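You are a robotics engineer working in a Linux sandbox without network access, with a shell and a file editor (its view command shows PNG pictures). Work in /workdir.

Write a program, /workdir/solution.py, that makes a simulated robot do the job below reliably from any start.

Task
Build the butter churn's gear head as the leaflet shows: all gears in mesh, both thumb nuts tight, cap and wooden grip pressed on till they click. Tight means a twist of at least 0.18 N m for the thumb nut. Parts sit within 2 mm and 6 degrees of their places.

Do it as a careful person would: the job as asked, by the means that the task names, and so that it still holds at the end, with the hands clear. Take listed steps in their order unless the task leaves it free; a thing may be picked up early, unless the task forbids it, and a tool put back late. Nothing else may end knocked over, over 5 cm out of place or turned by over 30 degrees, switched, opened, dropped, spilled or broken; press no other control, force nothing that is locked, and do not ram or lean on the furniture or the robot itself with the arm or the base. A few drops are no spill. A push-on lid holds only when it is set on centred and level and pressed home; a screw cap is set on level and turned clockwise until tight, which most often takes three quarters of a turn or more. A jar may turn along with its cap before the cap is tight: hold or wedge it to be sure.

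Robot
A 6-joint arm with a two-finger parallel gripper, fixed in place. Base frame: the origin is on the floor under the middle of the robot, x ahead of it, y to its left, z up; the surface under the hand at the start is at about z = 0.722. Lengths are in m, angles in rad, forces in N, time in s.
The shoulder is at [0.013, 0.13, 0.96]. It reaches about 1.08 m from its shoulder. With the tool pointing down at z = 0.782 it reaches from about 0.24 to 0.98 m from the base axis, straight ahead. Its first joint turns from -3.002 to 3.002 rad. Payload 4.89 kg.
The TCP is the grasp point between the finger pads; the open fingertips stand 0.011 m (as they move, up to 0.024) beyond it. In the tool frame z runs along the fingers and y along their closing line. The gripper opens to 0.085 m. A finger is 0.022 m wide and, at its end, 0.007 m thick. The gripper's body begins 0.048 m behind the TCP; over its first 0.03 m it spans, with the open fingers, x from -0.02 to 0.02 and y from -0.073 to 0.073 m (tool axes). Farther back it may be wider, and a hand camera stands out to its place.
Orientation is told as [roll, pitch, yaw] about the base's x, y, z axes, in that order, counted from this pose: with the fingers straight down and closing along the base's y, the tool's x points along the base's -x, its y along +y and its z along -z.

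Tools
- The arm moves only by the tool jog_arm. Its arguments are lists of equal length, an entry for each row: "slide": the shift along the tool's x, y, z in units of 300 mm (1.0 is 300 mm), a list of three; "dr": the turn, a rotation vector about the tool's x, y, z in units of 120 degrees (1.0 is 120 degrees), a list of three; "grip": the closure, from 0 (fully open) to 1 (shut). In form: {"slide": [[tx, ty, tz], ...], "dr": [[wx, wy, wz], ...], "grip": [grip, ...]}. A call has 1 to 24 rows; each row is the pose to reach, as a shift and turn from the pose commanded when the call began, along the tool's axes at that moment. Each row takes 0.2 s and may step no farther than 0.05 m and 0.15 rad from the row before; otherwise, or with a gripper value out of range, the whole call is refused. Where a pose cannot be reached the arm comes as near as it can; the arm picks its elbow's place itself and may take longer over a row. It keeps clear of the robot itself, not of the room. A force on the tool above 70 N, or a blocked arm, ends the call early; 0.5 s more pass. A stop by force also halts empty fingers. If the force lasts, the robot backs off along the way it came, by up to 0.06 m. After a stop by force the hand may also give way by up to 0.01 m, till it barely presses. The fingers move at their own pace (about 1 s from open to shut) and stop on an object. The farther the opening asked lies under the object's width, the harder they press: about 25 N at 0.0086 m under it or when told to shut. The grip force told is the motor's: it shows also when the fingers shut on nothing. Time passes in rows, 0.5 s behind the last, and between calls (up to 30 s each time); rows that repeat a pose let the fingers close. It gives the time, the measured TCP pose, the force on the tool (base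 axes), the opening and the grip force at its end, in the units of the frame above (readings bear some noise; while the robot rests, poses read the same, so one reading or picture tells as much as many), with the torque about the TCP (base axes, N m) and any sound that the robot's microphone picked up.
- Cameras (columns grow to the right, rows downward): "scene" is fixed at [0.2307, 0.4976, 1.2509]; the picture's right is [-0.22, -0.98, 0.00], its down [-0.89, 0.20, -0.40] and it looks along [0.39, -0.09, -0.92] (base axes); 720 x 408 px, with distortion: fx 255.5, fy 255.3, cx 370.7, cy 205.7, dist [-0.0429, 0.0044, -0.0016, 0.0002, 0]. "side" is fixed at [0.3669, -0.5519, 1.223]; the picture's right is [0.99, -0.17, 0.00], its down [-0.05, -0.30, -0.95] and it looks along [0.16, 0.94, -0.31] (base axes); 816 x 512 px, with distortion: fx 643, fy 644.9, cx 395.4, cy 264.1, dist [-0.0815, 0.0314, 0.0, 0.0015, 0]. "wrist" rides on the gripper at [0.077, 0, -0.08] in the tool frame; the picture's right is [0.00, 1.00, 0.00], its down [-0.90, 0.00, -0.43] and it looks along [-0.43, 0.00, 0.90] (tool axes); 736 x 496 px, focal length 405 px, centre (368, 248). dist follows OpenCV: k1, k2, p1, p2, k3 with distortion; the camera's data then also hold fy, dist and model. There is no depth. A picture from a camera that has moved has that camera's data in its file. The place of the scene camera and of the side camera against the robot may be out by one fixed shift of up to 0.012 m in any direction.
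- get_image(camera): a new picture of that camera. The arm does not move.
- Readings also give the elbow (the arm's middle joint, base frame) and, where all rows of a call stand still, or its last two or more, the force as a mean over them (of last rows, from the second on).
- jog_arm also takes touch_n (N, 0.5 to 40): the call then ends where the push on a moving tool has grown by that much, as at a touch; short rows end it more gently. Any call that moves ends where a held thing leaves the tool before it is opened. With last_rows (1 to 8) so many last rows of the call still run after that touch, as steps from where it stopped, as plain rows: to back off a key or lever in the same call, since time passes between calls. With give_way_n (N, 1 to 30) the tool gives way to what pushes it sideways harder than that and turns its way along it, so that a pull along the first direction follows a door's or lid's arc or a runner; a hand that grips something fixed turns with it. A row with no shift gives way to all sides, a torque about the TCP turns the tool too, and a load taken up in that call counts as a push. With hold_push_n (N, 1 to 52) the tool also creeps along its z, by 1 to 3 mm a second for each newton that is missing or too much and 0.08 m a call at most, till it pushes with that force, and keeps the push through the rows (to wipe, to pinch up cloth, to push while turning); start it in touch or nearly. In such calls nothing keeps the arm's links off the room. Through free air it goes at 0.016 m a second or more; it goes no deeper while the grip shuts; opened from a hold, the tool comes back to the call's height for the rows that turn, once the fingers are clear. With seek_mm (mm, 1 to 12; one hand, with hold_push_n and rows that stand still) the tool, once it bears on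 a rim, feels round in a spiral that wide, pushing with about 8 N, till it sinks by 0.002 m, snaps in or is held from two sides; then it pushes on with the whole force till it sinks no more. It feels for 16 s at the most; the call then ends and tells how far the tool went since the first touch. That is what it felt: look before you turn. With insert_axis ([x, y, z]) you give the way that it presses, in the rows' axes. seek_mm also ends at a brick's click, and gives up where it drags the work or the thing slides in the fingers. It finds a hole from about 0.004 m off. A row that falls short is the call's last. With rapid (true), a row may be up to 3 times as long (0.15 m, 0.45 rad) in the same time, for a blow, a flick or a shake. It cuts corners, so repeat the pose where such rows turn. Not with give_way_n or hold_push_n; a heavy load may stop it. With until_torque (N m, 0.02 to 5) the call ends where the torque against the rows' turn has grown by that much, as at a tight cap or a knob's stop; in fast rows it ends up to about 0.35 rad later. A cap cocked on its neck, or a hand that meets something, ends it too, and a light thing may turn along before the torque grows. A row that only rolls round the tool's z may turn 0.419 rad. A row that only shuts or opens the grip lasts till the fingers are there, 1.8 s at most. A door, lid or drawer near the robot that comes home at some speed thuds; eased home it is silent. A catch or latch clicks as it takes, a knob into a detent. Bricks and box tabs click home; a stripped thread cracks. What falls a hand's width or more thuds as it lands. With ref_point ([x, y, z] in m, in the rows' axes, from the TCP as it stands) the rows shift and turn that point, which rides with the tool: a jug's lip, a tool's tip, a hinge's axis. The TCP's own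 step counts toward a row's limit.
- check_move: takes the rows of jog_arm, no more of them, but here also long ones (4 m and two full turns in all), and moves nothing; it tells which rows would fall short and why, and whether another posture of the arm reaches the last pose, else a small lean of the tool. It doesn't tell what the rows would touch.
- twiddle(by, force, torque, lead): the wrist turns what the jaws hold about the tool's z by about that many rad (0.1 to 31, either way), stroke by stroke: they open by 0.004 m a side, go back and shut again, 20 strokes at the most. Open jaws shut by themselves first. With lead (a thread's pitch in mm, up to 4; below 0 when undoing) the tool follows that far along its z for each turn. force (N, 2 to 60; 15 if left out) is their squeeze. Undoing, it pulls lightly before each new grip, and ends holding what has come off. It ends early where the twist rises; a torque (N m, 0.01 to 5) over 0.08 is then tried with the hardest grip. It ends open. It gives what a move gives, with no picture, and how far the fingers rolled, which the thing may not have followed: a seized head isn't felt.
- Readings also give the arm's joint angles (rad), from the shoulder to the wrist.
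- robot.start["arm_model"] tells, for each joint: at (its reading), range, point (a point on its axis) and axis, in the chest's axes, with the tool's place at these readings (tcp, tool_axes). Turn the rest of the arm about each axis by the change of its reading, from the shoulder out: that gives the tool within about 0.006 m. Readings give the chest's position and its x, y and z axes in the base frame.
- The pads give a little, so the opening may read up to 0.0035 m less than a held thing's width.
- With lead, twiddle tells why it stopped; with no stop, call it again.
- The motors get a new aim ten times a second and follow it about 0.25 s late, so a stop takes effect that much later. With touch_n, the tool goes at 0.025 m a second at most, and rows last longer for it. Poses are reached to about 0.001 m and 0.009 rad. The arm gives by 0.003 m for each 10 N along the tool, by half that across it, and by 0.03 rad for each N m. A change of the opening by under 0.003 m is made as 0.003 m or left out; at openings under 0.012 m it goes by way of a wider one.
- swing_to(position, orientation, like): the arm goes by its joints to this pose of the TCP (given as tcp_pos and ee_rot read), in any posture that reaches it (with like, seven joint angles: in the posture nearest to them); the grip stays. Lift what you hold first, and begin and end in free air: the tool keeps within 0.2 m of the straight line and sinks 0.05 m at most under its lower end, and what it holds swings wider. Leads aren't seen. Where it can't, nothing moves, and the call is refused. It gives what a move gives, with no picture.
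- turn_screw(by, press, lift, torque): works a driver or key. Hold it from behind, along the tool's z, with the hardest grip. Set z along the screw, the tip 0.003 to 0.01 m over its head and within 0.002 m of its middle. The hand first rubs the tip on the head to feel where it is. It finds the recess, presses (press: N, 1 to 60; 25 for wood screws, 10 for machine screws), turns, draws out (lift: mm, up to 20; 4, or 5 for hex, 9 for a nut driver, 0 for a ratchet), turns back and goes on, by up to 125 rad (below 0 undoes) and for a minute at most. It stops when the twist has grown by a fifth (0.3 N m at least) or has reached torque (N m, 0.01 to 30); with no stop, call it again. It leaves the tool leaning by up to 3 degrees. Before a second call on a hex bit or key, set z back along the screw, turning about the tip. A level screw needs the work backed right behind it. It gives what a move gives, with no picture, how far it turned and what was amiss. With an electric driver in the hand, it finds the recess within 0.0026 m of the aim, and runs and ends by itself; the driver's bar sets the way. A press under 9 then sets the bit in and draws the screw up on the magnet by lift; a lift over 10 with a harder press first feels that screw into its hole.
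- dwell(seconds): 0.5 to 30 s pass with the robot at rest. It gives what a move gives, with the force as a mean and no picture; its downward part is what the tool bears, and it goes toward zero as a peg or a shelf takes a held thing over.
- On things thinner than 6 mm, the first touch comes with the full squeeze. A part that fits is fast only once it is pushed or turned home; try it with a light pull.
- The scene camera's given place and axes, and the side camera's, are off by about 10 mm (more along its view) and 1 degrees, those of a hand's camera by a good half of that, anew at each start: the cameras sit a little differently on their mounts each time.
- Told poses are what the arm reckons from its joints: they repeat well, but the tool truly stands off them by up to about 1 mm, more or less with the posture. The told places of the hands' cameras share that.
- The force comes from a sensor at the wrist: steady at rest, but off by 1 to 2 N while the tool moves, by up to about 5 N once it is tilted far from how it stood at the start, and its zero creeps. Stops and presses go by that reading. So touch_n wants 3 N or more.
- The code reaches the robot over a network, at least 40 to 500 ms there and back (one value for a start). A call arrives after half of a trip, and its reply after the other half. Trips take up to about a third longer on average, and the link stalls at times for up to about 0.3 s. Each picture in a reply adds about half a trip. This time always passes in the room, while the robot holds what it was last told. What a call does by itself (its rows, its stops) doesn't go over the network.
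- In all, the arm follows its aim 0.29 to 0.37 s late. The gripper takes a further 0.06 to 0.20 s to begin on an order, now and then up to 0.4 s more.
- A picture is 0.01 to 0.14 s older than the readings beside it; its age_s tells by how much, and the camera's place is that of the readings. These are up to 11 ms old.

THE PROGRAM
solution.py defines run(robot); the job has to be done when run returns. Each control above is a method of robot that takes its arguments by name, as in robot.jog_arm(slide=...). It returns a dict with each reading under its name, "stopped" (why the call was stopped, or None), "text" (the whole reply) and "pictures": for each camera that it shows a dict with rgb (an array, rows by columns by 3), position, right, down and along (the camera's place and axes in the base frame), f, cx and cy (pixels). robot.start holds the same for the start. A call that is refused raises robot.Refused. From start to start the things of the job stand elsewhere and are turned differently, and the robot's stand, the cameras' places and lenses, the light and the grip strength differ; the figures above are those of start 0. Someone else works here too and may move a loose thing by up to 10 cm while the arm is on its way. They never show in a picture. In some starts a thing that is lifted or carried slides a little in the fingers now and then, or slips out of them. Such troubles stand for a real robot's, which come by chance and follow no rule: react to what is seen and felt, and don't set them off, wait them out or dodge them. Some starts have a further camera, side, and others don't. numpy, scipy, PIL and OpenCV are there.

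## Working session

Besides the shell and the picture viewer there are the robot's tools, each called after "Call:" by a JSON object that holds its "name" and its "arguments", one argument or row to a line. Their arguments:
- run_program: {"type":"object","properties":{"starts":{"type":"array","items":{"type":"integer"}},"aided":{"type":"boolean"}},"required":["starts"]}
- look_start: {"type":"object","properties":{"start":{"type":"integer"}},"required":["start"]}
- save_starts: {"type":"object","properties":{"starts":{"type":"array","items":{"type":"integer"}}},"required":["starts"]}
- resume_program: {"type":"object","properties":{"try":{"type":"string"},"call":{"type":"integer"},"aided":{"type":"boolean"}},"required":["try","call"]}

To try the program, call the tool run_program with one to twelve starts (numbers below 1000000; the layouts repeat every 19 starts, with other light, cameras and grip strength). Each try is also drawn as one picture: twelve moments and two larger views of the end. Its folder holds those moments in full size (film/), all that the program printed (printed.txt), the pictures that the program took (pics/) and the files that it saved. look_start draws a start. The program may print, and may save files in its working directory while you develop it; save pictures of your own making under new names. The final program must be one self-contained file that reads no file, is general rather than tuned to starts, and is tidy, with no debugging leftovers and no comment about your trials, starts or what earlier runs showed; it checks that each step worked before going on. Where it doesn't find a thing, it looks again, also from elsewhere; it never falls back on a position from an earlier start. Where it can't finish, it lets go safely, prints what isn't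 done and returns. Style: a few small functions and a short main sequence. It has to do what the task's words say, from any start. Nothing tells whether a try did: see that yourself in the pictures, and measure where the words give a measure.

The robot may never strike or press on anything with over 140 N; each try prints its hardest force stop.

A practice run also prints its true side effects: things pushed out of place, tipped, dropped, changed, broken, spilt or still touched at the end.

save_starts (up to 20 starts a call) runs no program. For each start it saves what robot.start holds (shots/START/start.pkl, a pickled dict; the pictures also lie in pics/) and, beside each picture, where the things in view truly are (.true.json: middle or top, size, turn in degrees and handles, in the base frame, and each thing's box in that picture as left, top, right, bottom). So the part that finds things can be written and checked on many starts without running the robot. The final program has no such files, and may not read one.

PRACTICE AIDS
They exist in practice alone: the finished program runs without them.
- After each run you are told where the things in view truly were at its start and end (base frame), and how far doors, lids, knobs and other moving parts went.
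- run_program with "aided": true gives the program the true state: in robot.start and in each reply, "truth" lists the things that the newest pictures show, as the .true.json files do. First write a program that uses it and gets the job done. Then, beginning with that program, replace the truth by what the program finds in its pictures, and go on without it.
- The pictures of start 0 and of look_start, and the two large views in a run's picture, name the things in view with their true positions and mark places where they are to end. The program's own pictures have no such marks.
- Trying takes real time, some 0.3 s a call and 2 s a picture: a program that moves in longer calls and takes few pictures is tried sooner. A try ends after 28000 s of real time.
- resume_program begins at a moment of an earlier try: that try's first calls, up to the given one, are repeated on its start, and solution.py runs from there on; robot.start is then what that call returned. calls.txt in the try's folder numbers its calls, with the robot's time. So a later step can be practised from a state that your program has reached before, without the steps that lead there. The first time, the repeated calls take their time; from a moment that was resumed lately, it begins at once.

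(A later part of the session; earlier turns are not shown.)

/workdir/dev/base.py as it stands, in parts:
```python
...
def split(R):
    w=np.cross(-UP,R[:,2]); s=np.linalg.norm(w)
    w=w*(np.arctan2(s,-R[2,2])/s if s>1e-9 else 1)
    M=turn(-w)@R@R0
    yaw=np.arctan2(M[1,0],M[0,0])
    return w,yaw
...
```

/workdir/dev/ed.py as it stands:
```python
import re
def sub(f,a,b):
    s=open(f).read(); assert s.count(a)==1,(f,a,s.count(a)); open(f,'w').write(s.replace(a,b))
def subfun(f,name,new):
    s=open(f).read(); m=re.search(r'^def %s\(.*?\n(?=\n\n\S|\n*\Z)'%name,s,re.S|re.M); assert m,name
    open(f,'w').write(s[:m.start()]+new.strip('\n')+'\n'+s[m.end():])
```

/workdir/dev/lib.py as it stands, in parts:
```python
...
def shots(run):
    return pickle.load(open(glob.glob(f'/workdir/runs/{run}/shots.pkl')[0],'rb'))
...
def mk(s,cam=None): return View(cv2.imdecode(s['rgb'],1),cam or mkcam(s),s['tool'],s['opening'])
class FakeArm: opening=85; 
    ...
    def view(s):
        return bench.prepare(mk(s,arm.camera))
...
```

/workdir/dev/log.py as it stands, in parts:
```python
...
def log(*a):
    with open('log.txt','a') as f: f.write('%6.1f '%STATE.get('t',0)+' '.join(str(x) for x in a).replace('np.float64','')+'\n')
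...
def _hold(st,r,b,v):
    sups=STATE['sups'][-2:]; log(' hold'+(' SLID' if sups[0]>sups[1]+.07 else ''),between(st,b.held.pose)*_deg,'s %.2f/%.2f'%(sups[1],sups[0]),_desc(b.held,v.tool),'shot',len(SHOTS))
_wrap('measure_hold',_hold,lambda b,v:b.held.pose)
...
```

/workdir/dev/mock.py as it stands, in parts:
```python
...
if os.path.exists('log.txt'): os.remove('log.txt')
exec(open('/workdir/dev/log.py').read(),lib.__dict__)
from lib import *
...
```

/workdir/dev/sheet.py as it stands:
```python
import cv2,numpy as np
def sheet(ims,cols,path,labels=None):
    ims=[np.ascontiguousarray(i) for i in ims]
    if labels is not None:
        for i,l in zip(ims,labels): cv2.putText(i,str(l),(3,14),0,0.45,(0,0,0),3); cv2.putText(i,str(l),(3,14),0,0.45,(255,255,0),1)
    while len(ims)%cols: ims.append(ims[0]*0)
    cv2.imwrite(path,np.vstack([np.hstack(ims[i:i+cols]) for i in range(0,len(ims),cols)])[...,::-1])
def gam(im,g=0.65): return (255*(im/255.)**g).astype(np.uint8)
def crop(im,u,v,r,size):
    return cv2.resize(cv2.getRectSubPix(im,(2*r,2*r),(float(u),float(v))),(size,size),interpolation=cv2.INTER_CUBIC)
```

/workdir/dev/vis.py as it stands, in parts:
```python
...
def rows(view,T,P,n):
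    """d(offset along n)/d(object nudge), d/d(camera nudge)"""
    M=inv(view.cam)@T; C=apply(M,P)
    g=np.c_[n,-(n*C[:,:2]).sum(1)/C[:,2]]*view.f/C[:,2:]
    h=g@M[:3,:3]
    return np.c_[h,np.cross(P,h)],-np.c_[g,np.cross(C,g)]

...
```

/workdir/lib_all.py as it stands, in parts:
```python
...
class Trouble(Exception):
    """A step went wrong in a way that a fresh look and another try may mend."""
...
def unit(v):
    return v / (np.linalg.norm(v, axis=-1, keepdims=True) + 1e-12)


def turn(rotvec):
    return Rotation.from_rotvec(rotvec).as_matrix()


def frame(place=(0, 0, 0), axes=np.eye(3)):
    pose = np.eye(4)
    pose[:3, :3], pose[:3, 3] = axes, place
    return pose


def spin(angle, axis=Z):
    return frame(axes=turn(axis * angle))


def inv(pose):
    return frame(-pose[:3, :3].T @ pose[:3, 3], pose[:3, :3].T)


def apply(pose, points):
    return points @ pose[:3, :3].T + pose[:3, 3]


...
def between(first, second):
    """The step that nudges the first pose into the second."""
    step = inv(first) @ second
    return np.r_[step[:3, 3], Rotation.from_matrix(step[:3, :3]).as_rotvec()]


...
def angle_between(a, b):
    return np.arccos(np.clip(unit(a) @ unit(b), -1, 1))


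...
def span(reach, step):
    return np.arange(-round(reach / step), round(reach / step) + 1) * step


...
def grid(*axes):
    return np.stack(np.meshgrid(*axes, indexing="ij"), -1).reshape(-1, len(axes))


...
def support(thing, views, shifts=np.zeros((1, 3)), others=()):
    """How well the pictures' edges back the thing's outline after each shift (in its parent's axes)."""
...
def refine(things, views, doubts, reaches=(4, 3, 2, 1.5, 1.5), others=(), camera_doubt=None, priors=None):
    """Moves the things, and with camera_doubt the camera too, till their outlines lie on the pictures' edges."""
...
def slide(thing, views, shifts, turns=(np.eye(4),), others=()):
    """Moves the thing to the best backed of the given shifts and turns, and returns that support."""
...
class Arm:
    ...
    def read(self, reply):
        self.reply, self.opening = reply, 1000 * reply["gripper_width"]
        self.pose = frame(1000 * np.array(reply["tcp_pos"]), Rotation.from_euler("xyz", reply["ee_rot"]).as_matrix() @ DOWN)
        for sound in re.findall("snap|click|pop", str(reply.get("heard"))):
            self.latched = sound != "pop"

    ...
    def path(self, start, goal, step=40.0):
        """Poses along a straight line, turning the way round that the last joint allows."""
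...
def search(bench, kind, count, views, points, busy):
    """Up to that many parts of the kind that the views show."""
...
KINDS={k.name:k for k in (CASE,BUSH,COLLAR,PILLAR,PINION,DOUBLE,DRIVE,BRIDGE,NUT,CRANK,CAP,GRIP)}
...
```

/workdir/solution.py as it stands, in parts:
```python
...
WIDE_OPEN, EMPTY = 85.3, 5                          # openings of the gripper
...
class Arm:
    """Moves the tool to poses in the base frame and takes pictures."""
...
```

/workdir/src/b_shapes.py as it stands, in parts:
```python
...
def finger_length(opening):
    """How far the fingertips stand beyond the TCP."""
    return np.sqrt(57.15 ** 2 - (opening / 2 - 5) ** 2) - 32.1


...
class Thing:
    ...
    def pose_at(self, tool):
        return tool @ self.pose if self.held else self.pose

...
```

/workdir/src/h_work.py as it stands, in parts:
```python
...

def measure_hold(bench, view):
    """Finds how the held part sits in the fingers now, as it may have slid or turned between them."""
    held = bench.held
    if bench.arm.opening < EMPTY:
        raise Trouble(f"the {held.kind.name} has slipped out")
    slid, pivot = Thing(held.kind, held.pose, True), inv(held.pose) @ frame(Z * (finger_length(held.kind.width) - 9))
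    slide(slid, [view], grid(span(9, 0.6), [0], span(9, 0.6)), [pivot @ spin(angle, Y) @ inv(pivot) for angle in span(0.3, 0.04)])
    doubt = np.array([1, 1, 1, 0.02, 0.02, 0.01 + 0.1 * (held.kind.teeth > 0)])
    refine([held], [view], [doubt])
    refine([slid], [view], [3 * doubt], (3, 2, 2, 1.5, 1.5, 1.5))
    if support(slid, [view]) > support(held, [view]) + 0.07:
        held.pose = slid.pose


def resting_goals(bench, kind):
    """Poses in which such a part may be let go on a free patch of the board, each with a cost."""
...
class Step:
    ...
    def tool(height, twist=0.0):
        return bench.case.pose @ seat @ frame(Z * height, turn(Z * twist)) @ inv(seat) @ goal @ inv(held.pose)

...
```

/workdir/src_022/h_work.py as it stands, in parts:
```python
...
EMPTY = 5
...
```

View /workdir/runs/035_start131/film.png

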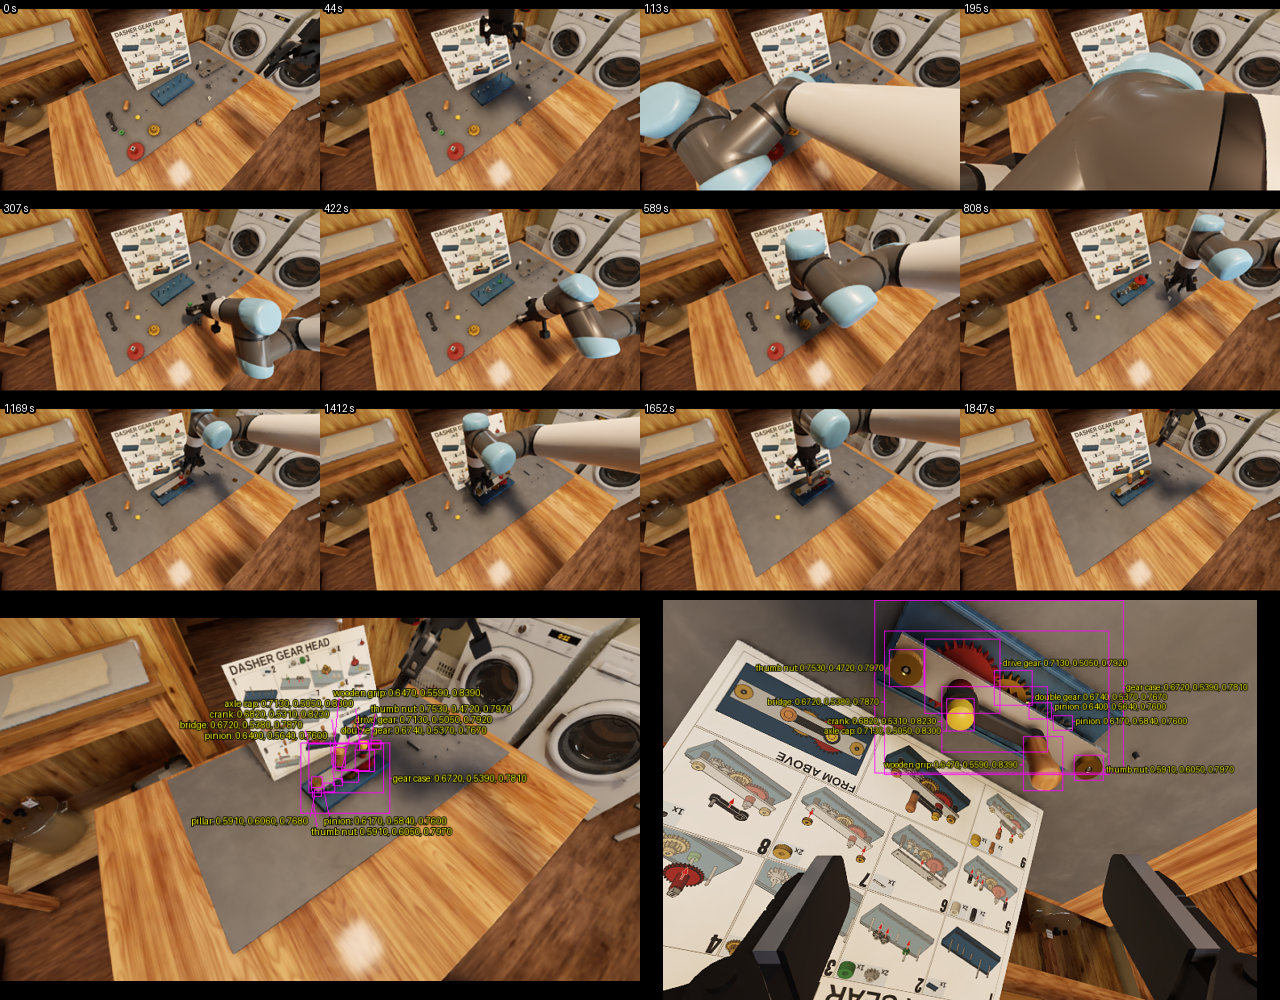

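```bash
cd /workdir; dev/lg 035_start129 '===== pillar' 2 42; echo; grep -n -B16 -A14 'remedy fit call 344' runs/035_start126/log.txt | sed -E 's/ +/ /g' | cut -c1-170; echo;  dev/lg 035_start131 '===== double' 1 24
```

```text
 457.9 ===== pillar 104.9 call 217 shot 64 cpu 112
 467.3 located pillar [622.9 94.7 730.3] tilt 90.2 yaw 169 ERR [-0.1 0.7 -0.7] truetilt 90 yaw -46 s 0.80 shot 66
 467.3 plan [56, 35] tip [-2.48 0.01 14.31]
 483.6 reached [-0.05 0.06 -0.03 0.06 -0.11 -0. ] pillar [622.8 94.8 730.4] tilt 90.1 yaw 147 ERR [-0.2 0.8 -0.6] truetilt 90 yaw -46
 487.3 took w 18.1 F [-0.2 -1.2 -1.8]
 492.7 hold SLID [5.65 0.31 -5.17 0.36 14.43 -0.04] s 0.70/0.79 pillar [592.6 222.4 858.7] tilt 14.2 yaw -32 ERR [8.6 -4.6 -5.3] truetilt 179 yaw -86 shot 68
 492.7 case [-0.12 -0.17 -0.02 -0.02 -0. 0.07] s 0.49 ERR [0. 0.4 0.5] truetilt 0 yaw -47
 494.7 hold [0. -0.19 0.03 -0.05 -0. -0. ] s 0.76/0.76 pillar [584.5 227.8 828.3] tilt 0.2 yaw -32 ERR [9.5 -5.2 -2.7] truetilt 165 yaw -87 shot 69
 494.7 case [-0.21 -0.06 -0.42 -0. 0.07 0.22] s 0.54 ERR [-0.1 0.4 0.1] truetilt 0 yaw -47
 498.9 STOP call 236 row 10: touch p [557.5 244.5 831.5] F [-1.3 -2. -0.5] w 18.1
 506.8 STOP call 237 row 4: it sank and bears again, or is held from two sides p [554.9 249.5 816.1] F [-1.2 -1.4 -0.8] w 18.1
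 508.1 STOP call 238 row 4: touch p [554.8 249.5 815.6] F [-1.4 -1.9 -1.6] w 18.1
 512.7 STOP call 239 row 4: it sank and bears again, or is held from two sides p [555.2 250.2 792.6] F [-0.7 -2. 0.1] w 18.1
 514.1 STOP call 240 row 4: touch p [555.5 250.1 792.7] F [0. -1.3 -0.1] w 18.1
 514.1 let go F [0. -1.3 -0.1] p [555.5 250.1 792.7]
 526.6 case [0.32 0.08 -0.16 -0.05 0.18 0.03] s 0.50 ERR [0.3 0.2 -0. ] truetilt 0 yaw -47
 526.6 inspect NONE s -0.02 shot 71
 526.6 remedy fit call 247
 563.9 survey shot 83
 563.9 scan missing ['pillar'] -> []
 604.6 scan missing ['pillar'] -> ['pillar']
 655.4 survey shot 97
 655.4 scan missing ['pillar'] -> []
 694.1 located pillar [577.5 237.9 775.7] tilt 6.0 yaw -45 ERR [-0.5 0.9 -0.3] truetilt 177 yaw -82 s 0.50 shot 99
 694.1 plan [6, 0] tip [0. 0. 7.]
 704.7 reached [-0.34 -0.13 0.03 0.02 -0.11 -0. ] pillar [577.2 238. 775.7] tilt 5.9 yaw -45 ERR [-0.8 1. -0.3] truetilt 177 yaw -82
 708.3 took w 17.5 F [0.3 0.7 0. ]
 710.1 hold [0.21 0.03 0.17 0. 0.12 -0. ] s 0.29/0.35 pillar [585.8 227.7 864.1] tilt 0.3 yaw -53 ERR [-0.2 0.7 0.1] truetilt 178 yaw -90 shot 101
 710.1 case [0.11 -0.17 0. -0. 0.01 0.04] s 0.50 ERR [0.3 -0. -0. ] truetilt 0 yaw -47
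 712.0 hold SLID [3.57 0.52 -3.94 -0.27 0.72 -0. ] s 0.29/0.44 pillar [587.6 225.3 823.9] tilt 1.0 yaw -53 ERR [2.6 -1.7 -4.1] truetilt 178 yaw -90 shot 102
 712.0 case [0.17 -0.14 -0.18 0.01 0. 0.04] s 0.50 ERR [0.3 -0.3 -0.2] truetilt 0 yaw -47
 715.9 STOP call 332 row 9: touch p [582.5 230.8 835.7] F [-0.3 0.6 1.2] w 17.5
 724.0 STOP call 333 row 4: it sank and bears again, or is held from two sides p [585. 228.3 784.9] F [-0.2 0.3 0.7] w 17.5
 725.7 STOP call 334 row 5: touch p [584.5 228.7 787.3] F [-0.1 0.4 -0.1] w 17.5
 725.7 let go F [-0.1 0.4 -0.1] p [584.5 228.7 787.3]
 738.8 case [-0.44 0.44 -0.05 0. -0.03 -0.14] s 0.48 ERR [0.3 0.4 -0.3] truetilt 0 yaw -47
 738.8 inspect [-0.14 0.75 -0.21 0.03 -0.27 -0. ] pillar [585.6 228.7 767.7] tilt 0.3 yaw -47 ERR [0.6 0.7 -0.3] truetilt 180 yaw -83 s 0.67 shot 104
 738.8 ===== collar 40.3 call 341 shot 104 cpu 193
 747.5 located collar [676.1 231.1 738.5] tilt 0.0 yaw -0 ERR [0.1 0.1 0.5] truetilt 0 yaw 26 s 0.75 shot 106
 747.5 plan [0, 0] tip [-0. -0. 2.]
 758.2 reached [-0.05 -0.08 0.18 0.01 0.04 -0. ] collar [676.1 231.1 738.7] tilt 0.0 yaw -0 ERR [0.1 0.1 0.7] truetilt 0 yaw 26
 761.9 took w 15.9 F [0.3 0.7 0.7]

111- 660.0 case [ 0.12 -0.11 -0.31 -0.09 -0.09 -0.05] s 0.63 ERR [ 0.7 -0. -0.2] truetilt 1 yaw 55
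112- 660.0 inspect [ 0.21 -0.15 0.24 -0.51 0.24 -0. ] collar [650.7 502.8 775.5] tilt 1.0 yaw 55 ERR [ 0.7 -0.2 -0.5] truetilt 1 yaw 41 s 0.66 shot 94
113- 660.0 ===== bridge 0 call 315 shot 94 cpu 142
114- 670.4 located bridge [945.5 293.6 746.4] tilt 0.2 yaw -46 ERR [-0.5 -0.4 0.4] truetilt 0 yaw -46 s 0.80 shot 96
115- 670.4 plan [11, 12] tip [ 1.79 0. -5.82]
116- 682.1 reached [ 0.3 0.26 -0.15 0.19 0. -0.11] bridge [945.9 293.6 746.2] tilt 0.3 yaw -46 ERR [-0.1 -0.4 0.2] truetilt 0 yaw -46
117- 685.8 took w 38.0 F [ 0.5 0.1 -2.4]
118- 690.4 hold [ 0.13 -0.16 -0.23 -0.01 -0.26 -0.04] s 0.68/0.68 bridge [608.6 444.3 876. ] tilt 1.1 yaw 55 ERR [0.6 0.3 0. ] truetilt 1 yaw 54 shot 98
119- 690.4 case [0. 0. 0. 0. 0. 0.] HIDDEN ERR [ 0.7 -0. -0.2] truetilt 1 yaw 55
120- 693.0 hold [-0.59 -0.01 0.08 0.06 -0.05 0.03] s 0.74/0.74 bridge [542.8 489.9 876. ] tilt 1.1 yaw 55 ERR [-0.2 -0.1 0. ] truetilt 1 yaw 54 shot 99
121- 693.0 case [ 0.07 0.44 -0.01 -0.05 -0. -0.04] s 0.63 ERR [ 0.4 0.3 -0.2] truetilt 1 yaw 55
122- 695.7 hold [-0.02 0. 0.11 -0. 0.03 -0.02] s 0.69/0.69 bridge [608.9 444.8 841. ] tilt 1.1 yaw 54 ERR [-0.1 -0.2 0. ] truetilt 1 yaw 54 shot 100
123- 695.7 case [0. 0. 0. 0. 0. 0.] HIDDEN ERR [ 0.4 0.3 -0.2] truetilt 1 yaw 55
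124- 705.8 let go F [-0.2 0. 4.8] p [607.3 443.3 801.8]
125- 718.5 case [ 0.1 -0.49 -0.01 0. -0.09 0.07] s 0.54 ERR [ 0.8 0. -0.3] truetilt 1 yaw 55
126- 718.5 inspect [ 0.5 0.59 2.9 -1. 1.44 -0.1 ] bridge [609.4 445.8 788. ] tilt 1.4 yaw 55 ERR [ 0.4 -0.2 0. ] truetilt 1 yaw 54 s 0.85 shot 102
127: 718.5 remedy fit call 344
128- 718.5 plan [1, 1] tip [ 0. -0. -6.]
129- 730.7 reached [-0.29 0.02 0.19 0.01 0.02 -0.1 ] bridge [609.3 445.6 788.2] tilt 1.4 yaw 55 ERR [ 0.3 -0.4 0.2] truetilt 1 yaw 54
130- 734.3 took w 38.0 F [ 0.7 -0.2 -2.7]
131- 735.9 hold [ 0.09 -0.12 -0.46 -0.02 0.27 -0.08] s 0.73/0.78 bridge [609.2 444.1 876.2] tilt 0.9 yaw 55 ERR [0.2 0.1 0.2] truetilt 1 yaw 55 shot 104
132- 735.9 case [0. 0. 0. 0. 0. 0.] HIDDEN ERR [ 0.8 0. -0.3] truetilt 1 yaw 55
133- 738.2 hold [-0.21 -0.02 -0.05 -0. 0.05 0.02] s 0.76/0.77 bridge [542.5 490.2 875.9] tilt 1.0 yaw 55 ERR [ 0.5 0.2 -0.1] truetilt 1 yaw 55 shot 105
134- 738.2 case [ 0.24 0.4 0.17 -0.01 0.05 -0. ] s 0.63 ERR [ 0.6 0.5 -0.1] truetilt 1 yaw 55
135- 740.9 hold [-0.09 0.01 0.08 0.02 -0.1 -0.01] s 0.77/0.76 bridge [609.1 444.7 840.8] tilt 1.1 yaw 55 ERR [ 0.1 -0.3 -0.2] truetilt 1 yaw 55 shot 106
136- 740.9 case [0. 0. 0. 0. 0. 0.] HIDDEN ERR [ 0.6 0.5 -0.1] truetilt 1 yaw 55
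137- 750.9 let go F [ 0.3 -0.1 -1.1] p [609.7 445.7 800.4]
138- 763.4 case [-0.12 -0.16 -0.29 0.01 -0.08 0.01] s 0.55 ERR [ 0.6 0.2 -0.4] truetilt 1 yaw 55
139- 763.4 inspect [ 0.62 0.27 -0.25 0.04 -0.15 -0.02] bridge [609.7 445.8 784.8] tilt 1.2 yaw 55 ERR [ 0.7 -0.2 -0.2] truetilt 1 yaw 55 s 0.86 shot 108
140- 763.4 ===== thumb nut -104.9 call 368 shot 108 cpu 150
141- 774.5 located thumb nut [937.5 206.9 738.1] tilt 0.4 yaw 180 ERR [ 0.5 -0.1 0.1] truetilt 0 yaw -172 s 0.83 shot 110

 451.6 ===== double gear -2.5 call 203 shot 68 cpu 159
 459.6 located double gear [412.2 590.9 746.7] tilt 0.0 yaw 20 ERR [0.2 -0.1 0.7] truetilt 0 yaw -111 s 0.63 shot 70
 459.6 plan [0, 0] tip [0. 0. 23.5]
 472.4 reached [0.23 -0.07 -0.03 -0.04 0.01 0.14] double gear [412.5 590.9 746.7] tilt 0.1 yaw 20 ERR [0.5 -0.1 0.7] truetilt 0 yaw -111
 474.1 let go F [0.6 0.2 -0.5] p [412.5 591. 779.1]
 477.7 TROUBLE in take the fingers missed the double gear call 217 shot 71
 487.3 REFIND case [0. 0. 0. 0. 0. 0.] s [0.5 0.51 0.51] ERR [-0.5 -0. -0.2] truetilt 0 yaw 140 shot 73
 500.3 case [-0.23 0.15 0.01 -0.12 0.08 -0.03] s 0.61 ERR [-0.6 -0.3 -0.1] truetilt 0 yaw 140
 500.3 inspect NONE s 0.04 shot 75
 500.3 remedy fit call 227
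 509.0 scan missing ['double gear'] -> []
 522.0 located double gear [439.7 544.9 746.6] tilt 0.0 yaw 3 ERR [-0.3 -0.1 0.6] truetilt 0 yaw -111 s 0.64 shot 79
 522.0 plan [0, 0] tip [-0. -0. 23.5]
 534.8 reached [0.03 -0.05 0.04 -0.03 -0.03 -0.02] double gear [439.7 544.9 746.6] tilt 0.0 yaw 3 ERR [-0.3 -0.1 0.6] truetilt 0 yaw -111
 538.1 took w 19.9 F [0.3 -0.1 -2.6]
 539.4 STOP call 246 row 4: the held thing left the tool p [495. 543.2 875.6] F [-0.1 0.3 -0.1] w 0.0
 539.4 TROUBLE in thread_on the arm stopped on its way (row 4: the held thing left the tool) call 246 shot 80
 549.1 REFIND case [0. 0. 0. 0. 0. 0.] s [0.48 0.49 0.49] ERR [-0.6 -0.3 -0.1] truetilt 0 yaw 140 shot 82
 562.7 case [0.32 0.11 -0.13 0.05 -0.02 0.03] s 0.63 ERR [-0.9 -0.2 -0.3] truetilt 0 yaw 140
 562.7 inspect NONE s 0.06 shot 84
 562.7 remedy fit call 256
 571.0 scan missing ['double gear'] -> []
 583.7 located double gear [448.2 546.5 746.6] tilt 0.1 yaw 3 ERR [-0.8 0.5 0.6] truetilt 0 yaw -112 s 0.60 shot 88
 583.7 plan [0, 0] tip [-0. 0. 23.5]
```

```bash
cd /workdir; cat > dev/h1.py <<'EOF'
import lib
from lib import *
import sys
S=shots(sys.argv[1]); ims=[]
for i in map(int,sys.argv[2:]):
    im=gam(cv2.imdecode(S[i-1]['rgb'],1),.6); ims.append(cv2.resize(im[170:430,238:498],None,fx=2,fy=2,interpolation=cv2.INTER_CUBIC)[::-1,::-1])
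sheet(ims,3,'/workdir/pics/t.png',sys.argv[2:])
EOF
./py dev/h1.py 035_start129 68 69 101 102 61 62
```

```text
(no output)
```

View /workdir/pics/t.png

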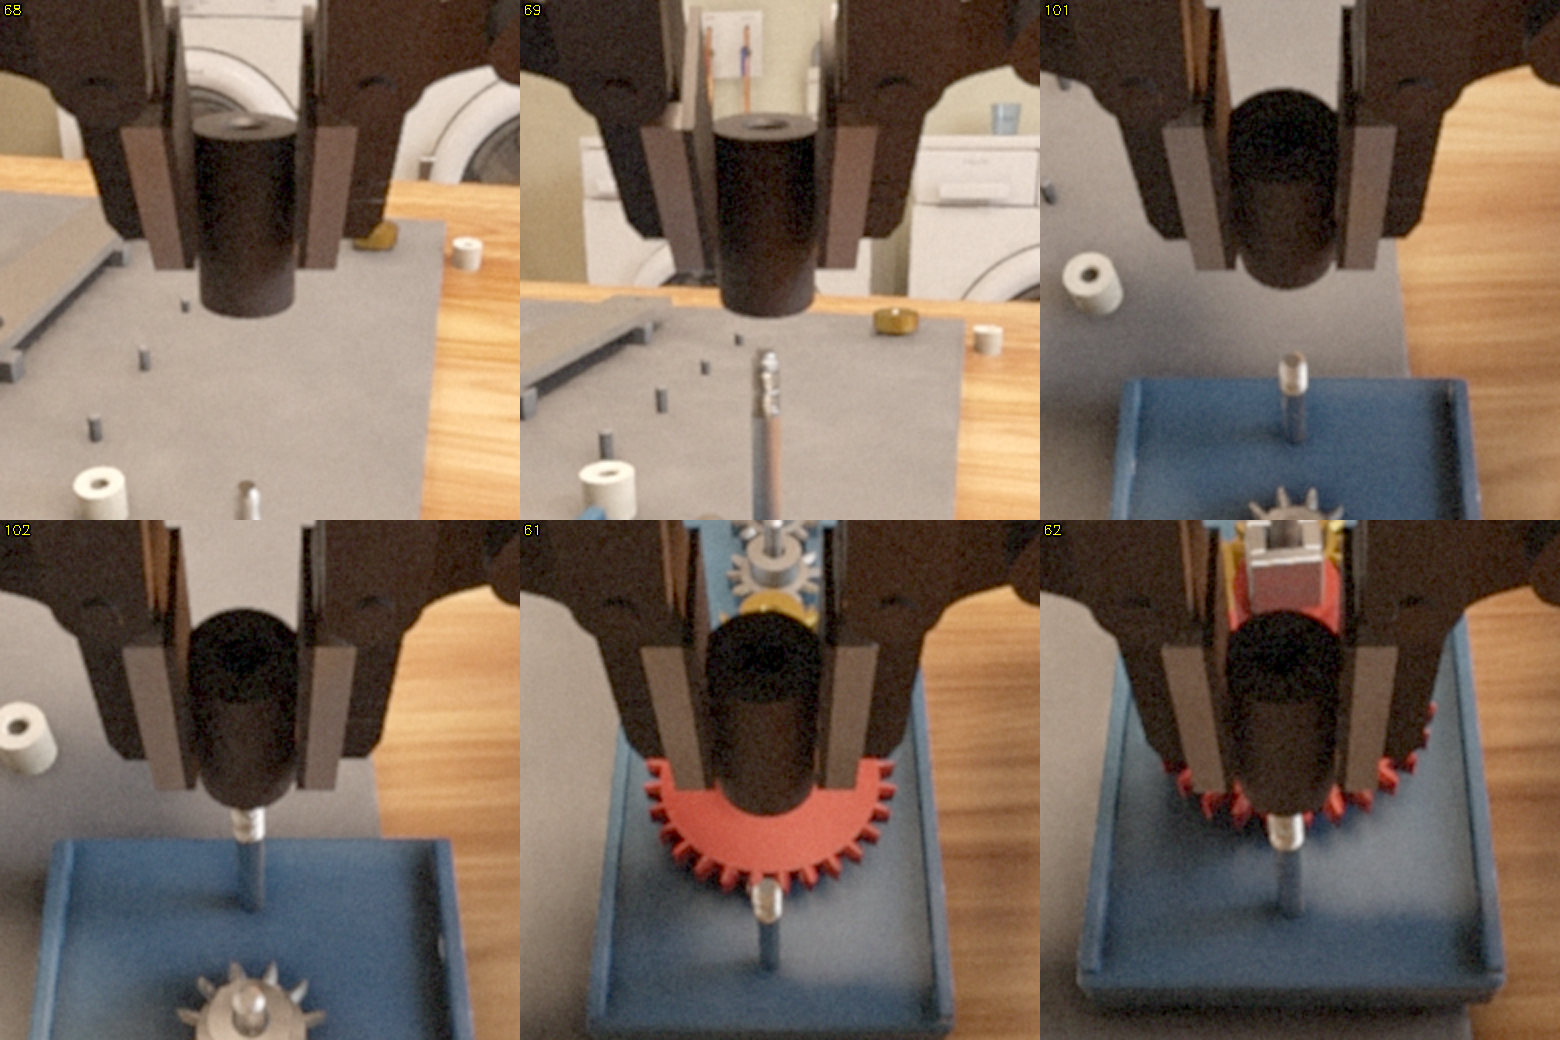

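```bash
cd /workdir; grep -H 'hold SLID' runs/02[3-9]*/log.txt runs/03*/log.txt | sed -E 's/runs\///; s/\/log.txt:/ /; s/ +/ /g; s/\[ /[/g; s/hold SLID//; s/\[[0-9. ]+\] tilt/tilt/; s/yaw -?[0-9]+ //g' | cut -c1-150; echo; echo 'not SLID but ERR large:'; grep -H ' hold \[' runs/02[3-9]*/log.txt runs/03*/log.txt | ./py -c "
import sys,re,numpy as np
for l in sys.stdin:
    m=re.search(r'ERR \[([^\]]*)\]',l)
    if m and np.linalg.norm(np.array(m[1].split(),float))>2.2: print(re.sub(' +',' ',l.strip().replace('runs/','').replace('/log.txt:',' '))[:170])
" 2>&1 | head -40
```

```text
023_start86 663.4  [-0.42 -0.1 -0.57 -0.89 2.2 0.01] s 0.46/0.56 collar tilt 2.2 ERR [0.3 -0.1 0.2] truetilt 0 shot 96
023_start90 195.5  [0.18 -0.02 -5. 0.02 0.2 0.05] s 0.07/0.64 pinion tilt 0.2 ERR [0.2 -0.7 -0.5] truetilt 0 shot 33
023_start91 625.3  [1.35 0.63 -2.06 0.15 1.05 -0.01] s 0.38/0.46 collar tilt 1.1 ERR [1.6 -1.1 -1.5] truetilt 0 shot 77
023_start92 713.5  [-1.09 -0.64 4. -0.42 0.96 0. ] s 0.07/0.53 collar tilt 1.1 ERR [-2. 1.4 1.3] truetilt 1 shot 92
023_start92 1943.7  [0.51 -1.04 -1.85 -1.6 -4.31 -0.1 ] s 0.28/0.77 wooden grip tilt 0.8 ERR [-2.3 0.3 -0.7] truetilt 1 shot 169
023_start93 939.3  [-0.02 -0.01 -4.5 -0.34 0.33 0.04] s 0.70/0.87 bridge tilt 0.2 ERR [0.1 -0.5 -0.6] truetilt 0 shot 130
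026_start90 1629.2  [-1.36 0.25 -0.24 3.26 4.14 0.29] s 0.37/0.61 crank tilt 5.5 ERR [0.3 -0.2 -1. ] truetilt 6 shot 19
027_start90 2117.0  [-0.14 -0.06 -2.86 0.08 2.31 0.04] s 0.35/0.63 crank tilt 2.6 ERR [0.3 0.5 -0.3] truetilt 3 shot 56
027_start90 2260.6  [3.07 0.97 -1.4 2.06 -3.51 0.08] s 0.72/0.81 wooden grip tilt 1.5 ERR [0.2 -0.9 -1.5] truetilt 4 shot 72
028_start104 1433.6  [-1.02 -0.64 0.71 -1.39 2.2 0. ] s 0.57/0.65 axle cap tilt 2.3 ERR [-0.7 0.4 -0. ] truetilt 0 shot 142
028_start105 581.0  [6.27 0.39 1.68 0.64 -8.72 0.05] s 0.81/0.94 pillar tilt 171.0 ERR [3.6 -1.1 -1.8] truetilt 177 shot 78
028_start99 525.7  [0.14 0.51 1.65 -0. -0.25 0. ] s 0.11/0.56 collar tilt 0.4 ERR [1. 0.2 1.1] truetilt 0 shot 76
035_start120 691.5  [0.68 -0.06 0.2 -1.34 0.31 0.01] s 0.64/0.72 bridge tilt 1.4 ERR [-0.5 -0.4 0.6] truetilt 1 shot 99
035_start127 1277.4  [-0.16 0.04 -4.52 0.63 0.54 0.13] s 0.21/0.65 crank tilt 0.7 ERR [0.3 -0.6 -0.4] truetilt 1 shot 119
035_start129 492.7  [5.65 0.31 -5.17 0.36 14.43 -0.04] s 0.70/0.79 pillar tilt 14.2 ERR [8.6 -4.6 -5.3] truetilt 179 shot 68
035_start129 712.0  [3.57 0.52 -3.94 -0.27 0.72 -0. ] s 0.29/0.44 pillar tilt 1.0 ERR [2.6 -1.7 -4.1] truetilt 178 shot 102
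035_start174 1509.2  [-0.03 -0.04 -0.66 -1.33 -1.28 -0. ] s 0.63/0.71 axle cap tilt 1.9 ERR [1. -0.6 -0.4] truetilt 0 shot 146

not SLID but ERR large:
023_start85 512.6 hold [ 0.45 -0. -0.38 0.12 0.01 0. ] s 0.42/0.45 pillar [532.8 510.8 826.9] tilt 0.5 yaw -60 ERR [ 1.8 -1.2 -1.1] truetilt 0 yaw 81 shot 72
023_start85 567.4 hold [ 0.56 -0.09 -0.35 0.05 -0.02 -0. ] s 0.46/0.48 pillar [680.1 361.2 864. ] tilt 0.4 yaw -45 ERR [ 1.1 -1.8 -2. ] truetilt 0 yaw 13 shot 78
023_start85 569.7 hold [ 0.19 -0.01 -0.26 -0.13 0.16 -0. ] s 0.45/0.41 pillar [680.1 362. 827.7] tilt 0.3 yaw -45 ERR [ 1.1 -2. -1.3] truetilt 0 yaw 13 shot 79
023_start92 484.2 hold [-0.58 -0.28 1.2 0.02 -0.04 0.09] s 0.62/0.61 drive gear [584.5 616.5 907.6] tilt 0.3 yaw -45 ERR [-1.5 0.5 1.6] truetilt 0 yaw -135 shot 63
023_start92 486.7 hold [-0.06 -0.07 0.22 -0.09 -0.1 -0.1 ] s 0.58/0.58 drive gear [641.3 673.1 906.8] tilt 0.2 yaw -45 ERR [-1.7 0.1 1.8] truetilt 0 yaw -135 shot 64
023_start92 665.2 hold [-0.15 -0.09 0.13 -0.02 0.13 0. ] s 0.44/0.44 collar [650.5 551.4 800.6] tilt 0.6 yaw -75 ERR [-1.5 0.4 1.6] truetilt 0 yaw 22 shot 86
023_start92 715.8 hold [ 0.03 0.07 0.05 0.06 -0.23 0. ] s 0.47/0.47 collar [672.8 530.5 801.2] tilt 0.5 yaw -60 ERR [-1.2 1.5 2.2] truetilt 1 yaw -44 shot 93
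023_start92 761.5 hold [-0.25 -0.29 0.82 -0.07 -0.11 0.06] s 0.80/0.80 bridge [621.9 579.5 881.2] tilt 0.1 yaw -45 ERR [-2.1 1.5 1.2] truetilt 1 yaw -45 shot 99
023_start92 764.1 hold [ 0.02 -0.02 0.06 -0.11 -0.09 -0.01] s 0.83/0.83 bridge [678.5 635.6 880.9] tilt 0.2 yaw -45 ERR [-1.5 0.6 1.9] truetilt 0 yaw -45 shot 100
023_start92 767.1 hold [ 0.01 -0. 0.11 -0.11 -0.1 -0. ] s 0.83/0.83 bridge [622.2 579. 844.7] tilt 0.1 yaw -45 ERR [-1.8 1. 1.7] truetilt 0 yaw -45 shot 101
023_start92 1211.7 hold [-0.49 -0.23 0.68 0.11 -0.32 -0. ] s 0.83/0.83 thumb nut [695.9 504.9 858.5] tilt 0.2 yaw -45 ERR [-2.1 0.9 1.5] truetilt 0 yaw 80 shot 124
023_start92 1712.7 hold [-0.67 -0.32 0.7 -0.05 0.18 0.01] s 0.57/0.57 crank [612. 589.8 895.5] tilt 0.6 yaw -45 ERR [-2. 0.8 1.5] truetilt 1 yaw -45 shot 154
023_start92 1717.7 hold [-0.02 0.01 0.04 -0.01 0.01 0.01] s 0.56/0.56 crank [612.4 590.2 859. ] tilt 0.5 yaw -45 ERR [-1.6 1.2 1. ] truetilt 0 yaw -45 shot 155
023_start94 942.4 hold [ 0.32 0.23 -0.15 -0.11 0.44 -0. ] s 0.54/0.56 thumb nut [534.1 507.1 854.2] tilt 0.6 yaw -59 ERR [ 0.1 0.1 -5.8] truetilt 179 yaw 15 shot 149
023_start94 944.9 hold [-0.06 0.01 -0.06 0.13 0.14 0. ] s 0.56/0.56 thumb nut [533.4 507. 818.7] tilt 0.2 yaw -59 ERR [ 0.4 -0. -5.3] truetilt 179 yaw 15 shot 150
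028_start105 583.6 hold [-0.13 0.02 0.02 0.08 0.02 -0. ] s 0.91/0.91 pillar [467.5 593.1 827.8] tilt 179.8 yaw -20 ERR [ 3.5 -1.9 -1.2] truetilt 174 yaw 177 shot 79
035_start129 494.7 hold [ 0. -0.19 0.03 -0.05 -0. -0. ] s 0.76/0.76 pillar [584.5 227.8 828.3] tilt 0.2 yaw -32 ERR [ 9.5 -5.2 -2.7] truetilt 165 yaw -87 shot 69
```

```bash
cd /workdir; cat > dev/h2.py <<'EOF'
import lib
from lib import *
import sys,re,collections
D=collections.defaultdict(list)
num=lambda s:np.array(s.split(),float)
for r in sys.argv[1:]:
    S=shots(r); L=open(f'/workdir/runs/{r}/log.txt').read().split('\n'); acc=np.zeros(6); 
    for i,l in enumerate(L):
        if ' took ' in l: acc=np.zeros(6)
        m=re.search(r'hold (SLID )?\[([^\]]*)\] s \S+ ([a-z ]+) \[.*ERR \[([^\]]*)\].*shot (\d+)',l)
        if not m: continue
        acc=acc+num(m[2])+(100 if m[1] else 0)
        c=re.search(r'case .*ERR \[([^\]]*)\]',L[i+1])
        if c and ' hold' not in L[i+2] and abs(acc).max()<50:
            T=S[int(m[5])-1]['tool']; e=num(m[4])-num(c[1]); h=unit(T[:3,0]*(1,1,0))
            D[m[3]].append([e@h,e@np.cross(Z,h),e[2],np.hypot(*acc[:2]),acc[2]])
for k,v in D.items(): v=np.array(v); print('%-12s'%k,len(v),'mean',v.mean(0),'sd',v.std(0),'max',abs(v[:,:2]).max(0))
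EOF
./py dev/h2.py 035_start120 035_start127 035_start129 035_start131 035_start126 035_start174
```

```text
wide bush    6 mean [0.23 0.06 0.18 0.24 0.04] sd [0.3  0.65 0.75 0.11 0.23] max [0.64 1.07]
pinion       12 mean [ 0.08 -0.04  0.06  0.17  0.1 ] sd [0.36 0.51 0.28 0.12 0.22] max [0.7  0.85]
double gear  6 mean [ 0.26 -0.14  0.25  0.35  0.42] sd [0.52 0.48 0.41 0.13 0.11] max [1.  0.9]
drive gear   6 mean [0.69 0.06 0.1  0.29 0.09] sd [0.32 0.62 0.35 0.09 0.27] max [1.33 1.12]
pillar       11 mean [-0.44 -0.09 -0.3   0.33 -0.23] sd [0.55 0.45 0.39 0.19 0.32] max [1.48 0.85]
collar       12 mean [ 0.28 -0.18  0.32  0.2  -0.03] sd [0.54 0.48 0.45 0.12 0.23] max [1.15 0.94]
thumb nut    12 mean [-0.1   0.16 -0.08  0.2  -0.02] sd [0.5  0.89 0.57 0.12 0.25] max [1.07 1.63]
wooden grip  6 mean [-0.18 -0.23  0.27  0.37 -0.2 ] sd [0.43 0.67 0.22 0.31 0.14] max [0.76 1.45]
axle cap     5 mean [ 0.42 -0.38  0.52  0.39  0.2 ] sd [0.49 0.71 0.71 0.11 0.31] max [1.03 1.3 ]
bridge       6 mean [ 0.4   0.2  -0.2   0.25 -0.05] sd [0.33 0.4  0.45 0.23 0.49] max [0.94 0.69]
```

```bash
cd /workdir; cp -r src src_035; cat > /tmp/e.py <<'EOF'
import sys; sys.path.insert(0,'dev')
from ed import *
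subfun('src/h_work.py','measure_hold','''
def measure_hold(bench, view):
    """Finds how the held part sits in the fingers now. One view tells little of depth, so the plainest change is favoured."""
    held = bench.held
    if bench.arm.opening < EMPTY:
        raise Trouble(f"the {held.kind.name} has slipped out")
    sunk, skewed = Thing(held.kind, held.pose, True), Thing(held.kind, held.pose, True)
    pivot = inv(held.pose) @ frame(Z * (finger_length(held.kind.width) - 9))
    slide(sunk, [view], np.outer(np.arange(0, 10, 0.3), view.tool[2, :3] * (-1, 0, -1)))
    slide(skewed, [view], grid(span(9, 0.6), [0], span(9, 0.6)), [pivot @ spin(angle, Y) @ inv(pivot) for angle in span(0.3, 0.04)])
    doubt = np.array([0.8, 1, 0.8, 0.02, 0.02, 0.01 + 0.1 * (held.kind.teeth > 0)])
    refine([held, sunk], [view], [doubt, doubt])
    refine([skewed], [view], [3 * doubt], (3, 2, 2, 1.5, 1.5, 1.5))
    _, bench.held = max(zip((0, 0.07, 0.22), (held, sunk, skewed)), key=lambda guess: support(guess[1], [view])[0] - guess[0])
''')
EOF
./py /tmp/e.py
cat > dev/h3.py <<'EOF'
import lib
from lib import *
import sys,re,collections
num=lambda s:np.array(s.split(),float)
out=collections.defaultdict(list)
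for r in sys.argv[1:]:
    S=shots(r); L=open(f'/workdir/runs/{r}/log.txt').read().split('\n')
    for i,l in enumerate(L):
        m=re.search(r'hold (SLID )?\[([^\]]*)\] s \S+ ([a-z ]+) \[([^\]]*)\] tilt (\S+) yaw (\S+) ERR \[([^\]]*)\] truetilt (\d+).*shot (\d+)',l)
        if not m or min(int(m[8]),180-int(m[8]))>1: continue
        kind=KINDS[m[3]]; v=mk(S[int(m[9])-1]); true=num(m[4])-num(m[7]); c=true if m[1] else num(m[4]); R=turn(Z*np.radians(float(m[6])))
        b=type('B',(),{})(); b.arm=FakeArm; res=[]
        for drop in (0,5):
            b.held=Thing(kind,inv(v.tool)@frame(c+drop*Z-R@kind.middle,R),True); measure_hold(b,v)
            e=apply(b.held.pose_at(v.tool),kind.middle)-c; res+= [np.hypot(*e[:2]),abs(e[2])]
        out[kind.name].append(res)
        if max(res)>1.5: print(r,m[9],kind.name,np.round(res,1),'tool tilt %.0f'%np.degrees(angle_between(v.tool[:3,2],-Z)))
for k,v in out.items(): print(k,len(v),np.mean(v,0))
EOF
time ./py dev/h3.py 035_start120 035_start127 035_start129 035_start131 035_start126 035_start174
```

```text
pinion 22 [0.07 0.05 0.07 0.07]
double gear 12 [0.07 0.06 0.07 0.07]
drive gear 14 [0.05 0.04 0.06 0.11]
pillar 23 [0.09 0.07 0.09 0.1 ]
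collar 24 [0.05 0.05 0.08 0.1 ]
bridge 21 [0.05 0.06 0.06 0.19]
thumb nut 28 [0.07 0.06 0.07 0.07]
crank 18 [0.11 0.07 0.11 0.09]
axle cap 11 [0.13 0.1  0.14 0.3 ]
wide bush 9 [0.07 0.04 0.08 0.08]
real	0m43.392s
user	0m43.944s
sys	0m0.703s
```

```bash
cd /workdir; cat > /tmp/e.py <<'EOF'
import sys; sys.path.insert(0,'dev')
from ed import *
sub('src/h_work.py','''    _, bench.held = max(zip((0, 0.07, 0.22), (held, sunk, skewed)), key=lambda guess: support(guess[1], [view])[0] - guess[0])
''','''    guesses = held, sunk, skewed
    held.pose = guesses[np.argmax(np.hstack([support(guess, [view]) for guess in guesses]) - (0, 0.07, 0.22))].pose
''')
sub('dev/log.py','''    sups=STATE['sups'][-2:]; log(' hold'+(' SLID' if sups[0]>sups[1]+.07 else ''),between(st,b.held.pose)*_deg,'s %.2f/%.2f'%(sups[1],sups[0]),''','''    sups=STATE['sups'][-3:]; log(' hold'+(' SLID' if np.argmax(np.array(sups)-(0,.07,.22)) else ''),between(st,b.held.pose)*_deg,'s %.2f/%.2f/%.2f'%tuple(sups),''')
EOF
./py /tmp/e.py
./py - <<'EOF'
import glob,re
n=0
for f in sorted(glob.glob('/workdir/runs/0[23]*/log.txt')):
    L=open(f).read().split('\n'); n+=1; step=''
    for i,l in enumerate(L):
        if '=====' in l: step=l.split('=====')[1].split(' call')[0]
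        if 'TROUBLE' in l and ('left the tool' in l or 'slipped' in l):
            p=re.search(r' p (\[[^\]]*\])',L[i-1]); nxt=next((x for x in L[i:] if 'located' in x),'')
            m=re.search(r'located ([a-z ]+) (\[[^\]]*\]) tilt (\S+).*truetilt (\d+)',nxt)
            print(f.split('/')[3],step,p and p[1],'->',m and m.groups())
print(n)
EOF
```

```text
022_start60  drive gear -52.9 [ 512.6  393.6 1048.4] -> None
022_start62  drive gear -52.9 [186.3 651.7 861.3] -> ('drive gear', '[185.6 649.8 759.7]', '0.1', '0')
022_start68  pinion 40.3 [684.4 442.4 824. ] -> ('pinion', '[684.3 442.5 738.6]', '0.0', '0')
022_start68  pillar 104.9 [505.6 252.5 875.9] -> ('pillar', '[588.5 212.  746.5]', '0.0', '0')
022_start69  drive gear -52.9 [433.6 675.2 848.5] -> ('drive gear', '[429.9 673.6 759.4]', '0.0', '0')
022_start69  drive gear -52.9 [552.4 446.3 943.4] -> ('drive gear', '[516.1 510.1 759.6]', '0.1', '0')
023_start81  pillar -104.9 [680.8 272.5 877.6] -> ('pillar', '[699.3 185.1 747. ]', '0.1', '0')
023_start81  collar 40.3 [736.6 340.4 856.4] -> ('collar', '[776.  330.2 738.5]', '0.0', '0')
023_start81  collar 70.6 [586.9 159.9 808.7] -> ('collar', '[527.4  55.4 729.3]', '0.0', '0')
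023_start90  double gear -2.5 [482.3 499.2 901. ] -> ('double gear', '[450.7 508.  746.3]', '0.0', '0')
023_start90  thumb nut 104.9 [886.6 294.2 878.2] -> ('thumb nut', '[947.1 231.7 737.9]', '0.0', '0')
023_start92  drive gear -52.9 [356.8 737.  947.8] -> ('drive gear', '[285.4 772.6 759.5]', '0.2', '0')
023_start92  thumb nut 104.9 [861.1 232.1 825.6] -> ('thumb nut', '[861.2 231.4 738.4]', '0.0', '0')
023_start93  pillar -104.9 [778.1 456.2 878.7] -> ('pillar', '[787.7 431.9 739.2]', '90.1', '90')
023_start93  pillar -104.9 [818.8 421.9 878.2] -> ('pillar', '[837.  417.5 739.6]', '90.4', '90')
023_start94  thumb nut -104.9 [610.6 211.2 869.5] -> ('thumb nut', '[684.1 219.2 732.8]', '0.7', '180')
027_start90  wooden grip 29.1 [543.9 679.6 811.3] -> ('wooden grip', '[567.8 680.3 744. ]', '87.5', '85')
028_start105  wide bush -52.9 [361.1 628.3 904.4] -> ('wide bush', '[305.  647.9 736.9]', '0.0', '0')
028_start105  wide bush -52.9 [304.4 647.8 819.4] -> ('wide bush', '[304.6 647.7 736.5]', '0.0', '0')
028_start99  bridge 0 [892.  269.7 820.7] -> ('bridge', '[893.2 270.3 746.4]', '0.1', '0')
035_start131  wide bush -52.9 [711.6 505.3 904.8] -> ('wide bush', '[740.2 361.5 741.6]', '90.1', '90')
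035_start131  double gear -2.5 [495.  543.2 875.6] -> ('double gear', '[448.2 546.5 746.6]', '0.1', '0')
42
```

```bash
cd /workdir; cat > dev/x_drops.py <<'EOF'

# ======== stress test: every part is dropped once on its way
_rng=np.random.default_rng(); _dropped=set(); _fit=fit
def fit(bench,step):
    STATE['bench']=bench; STATE['step']=step
    try: _fit(bench,step)
    finally: STATE['drop']=None
_follow=Arm.follow
def _follow2(self,path,**o):
    b=STATE.get('bench')
    if b and b.held and not o and STATE['step'] not in _dropped and self.closure==1:
        if STATE.get('drop') is None: STATE['drop']=int(_rng.uniform(2,24))
        k=STATE['drop']
        if k<len(path):
            _dropped.add(STATE['step']); _follow(self,path[:max(k-6,0)]); rows=path[max(k-6,0):k+4]; j=k-max(k-6,0)
            steps=np.array([between(self.aim,p) for p in rows]); g=1-(b.held.kind.width+6)/WIDE_OPEN
            self.read(self.robot.jog_arm(slide=(steps[:,:3]/300).tolist(),dr=(steps[:,3:]/np.radians(120)).tolist(),grip=[1.0 if i<j else g for i in range(len(rows))])); self.aim=rows[-1]
            log('DROP',b.held.kind.name,'at',path[k][:3,3]); _follow(self,[self.aim]*2)
            raise Trouble('dropped')
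        STATE['drop']=k-len(path)
    return _follow(self,path,**o)
Arm.follow=_follow2
_remedy=remedy
def remedy(*a):
    r=_remedy(*a)
    return None if r and r.__name__=='tighten' else r
_locate=locate
def locate(bench,kind):
    try: return _locate(bench,kind)
    except Trouble as t:
        STATE['lost']=STATE.get('lost',0)+1
        if STATE['lost']>1: log('GIVING UP'); raise SystemExit
        raise
_run2=run
def run(robot):
    with suppress(SystemExit): _run2(robot)
EOF
./build dev/hooks.py dev/log.py dev/x_drops.py; python3 -c "import ast;ast.parse(open('solution.py').read())"
```

```text
(no output)
```

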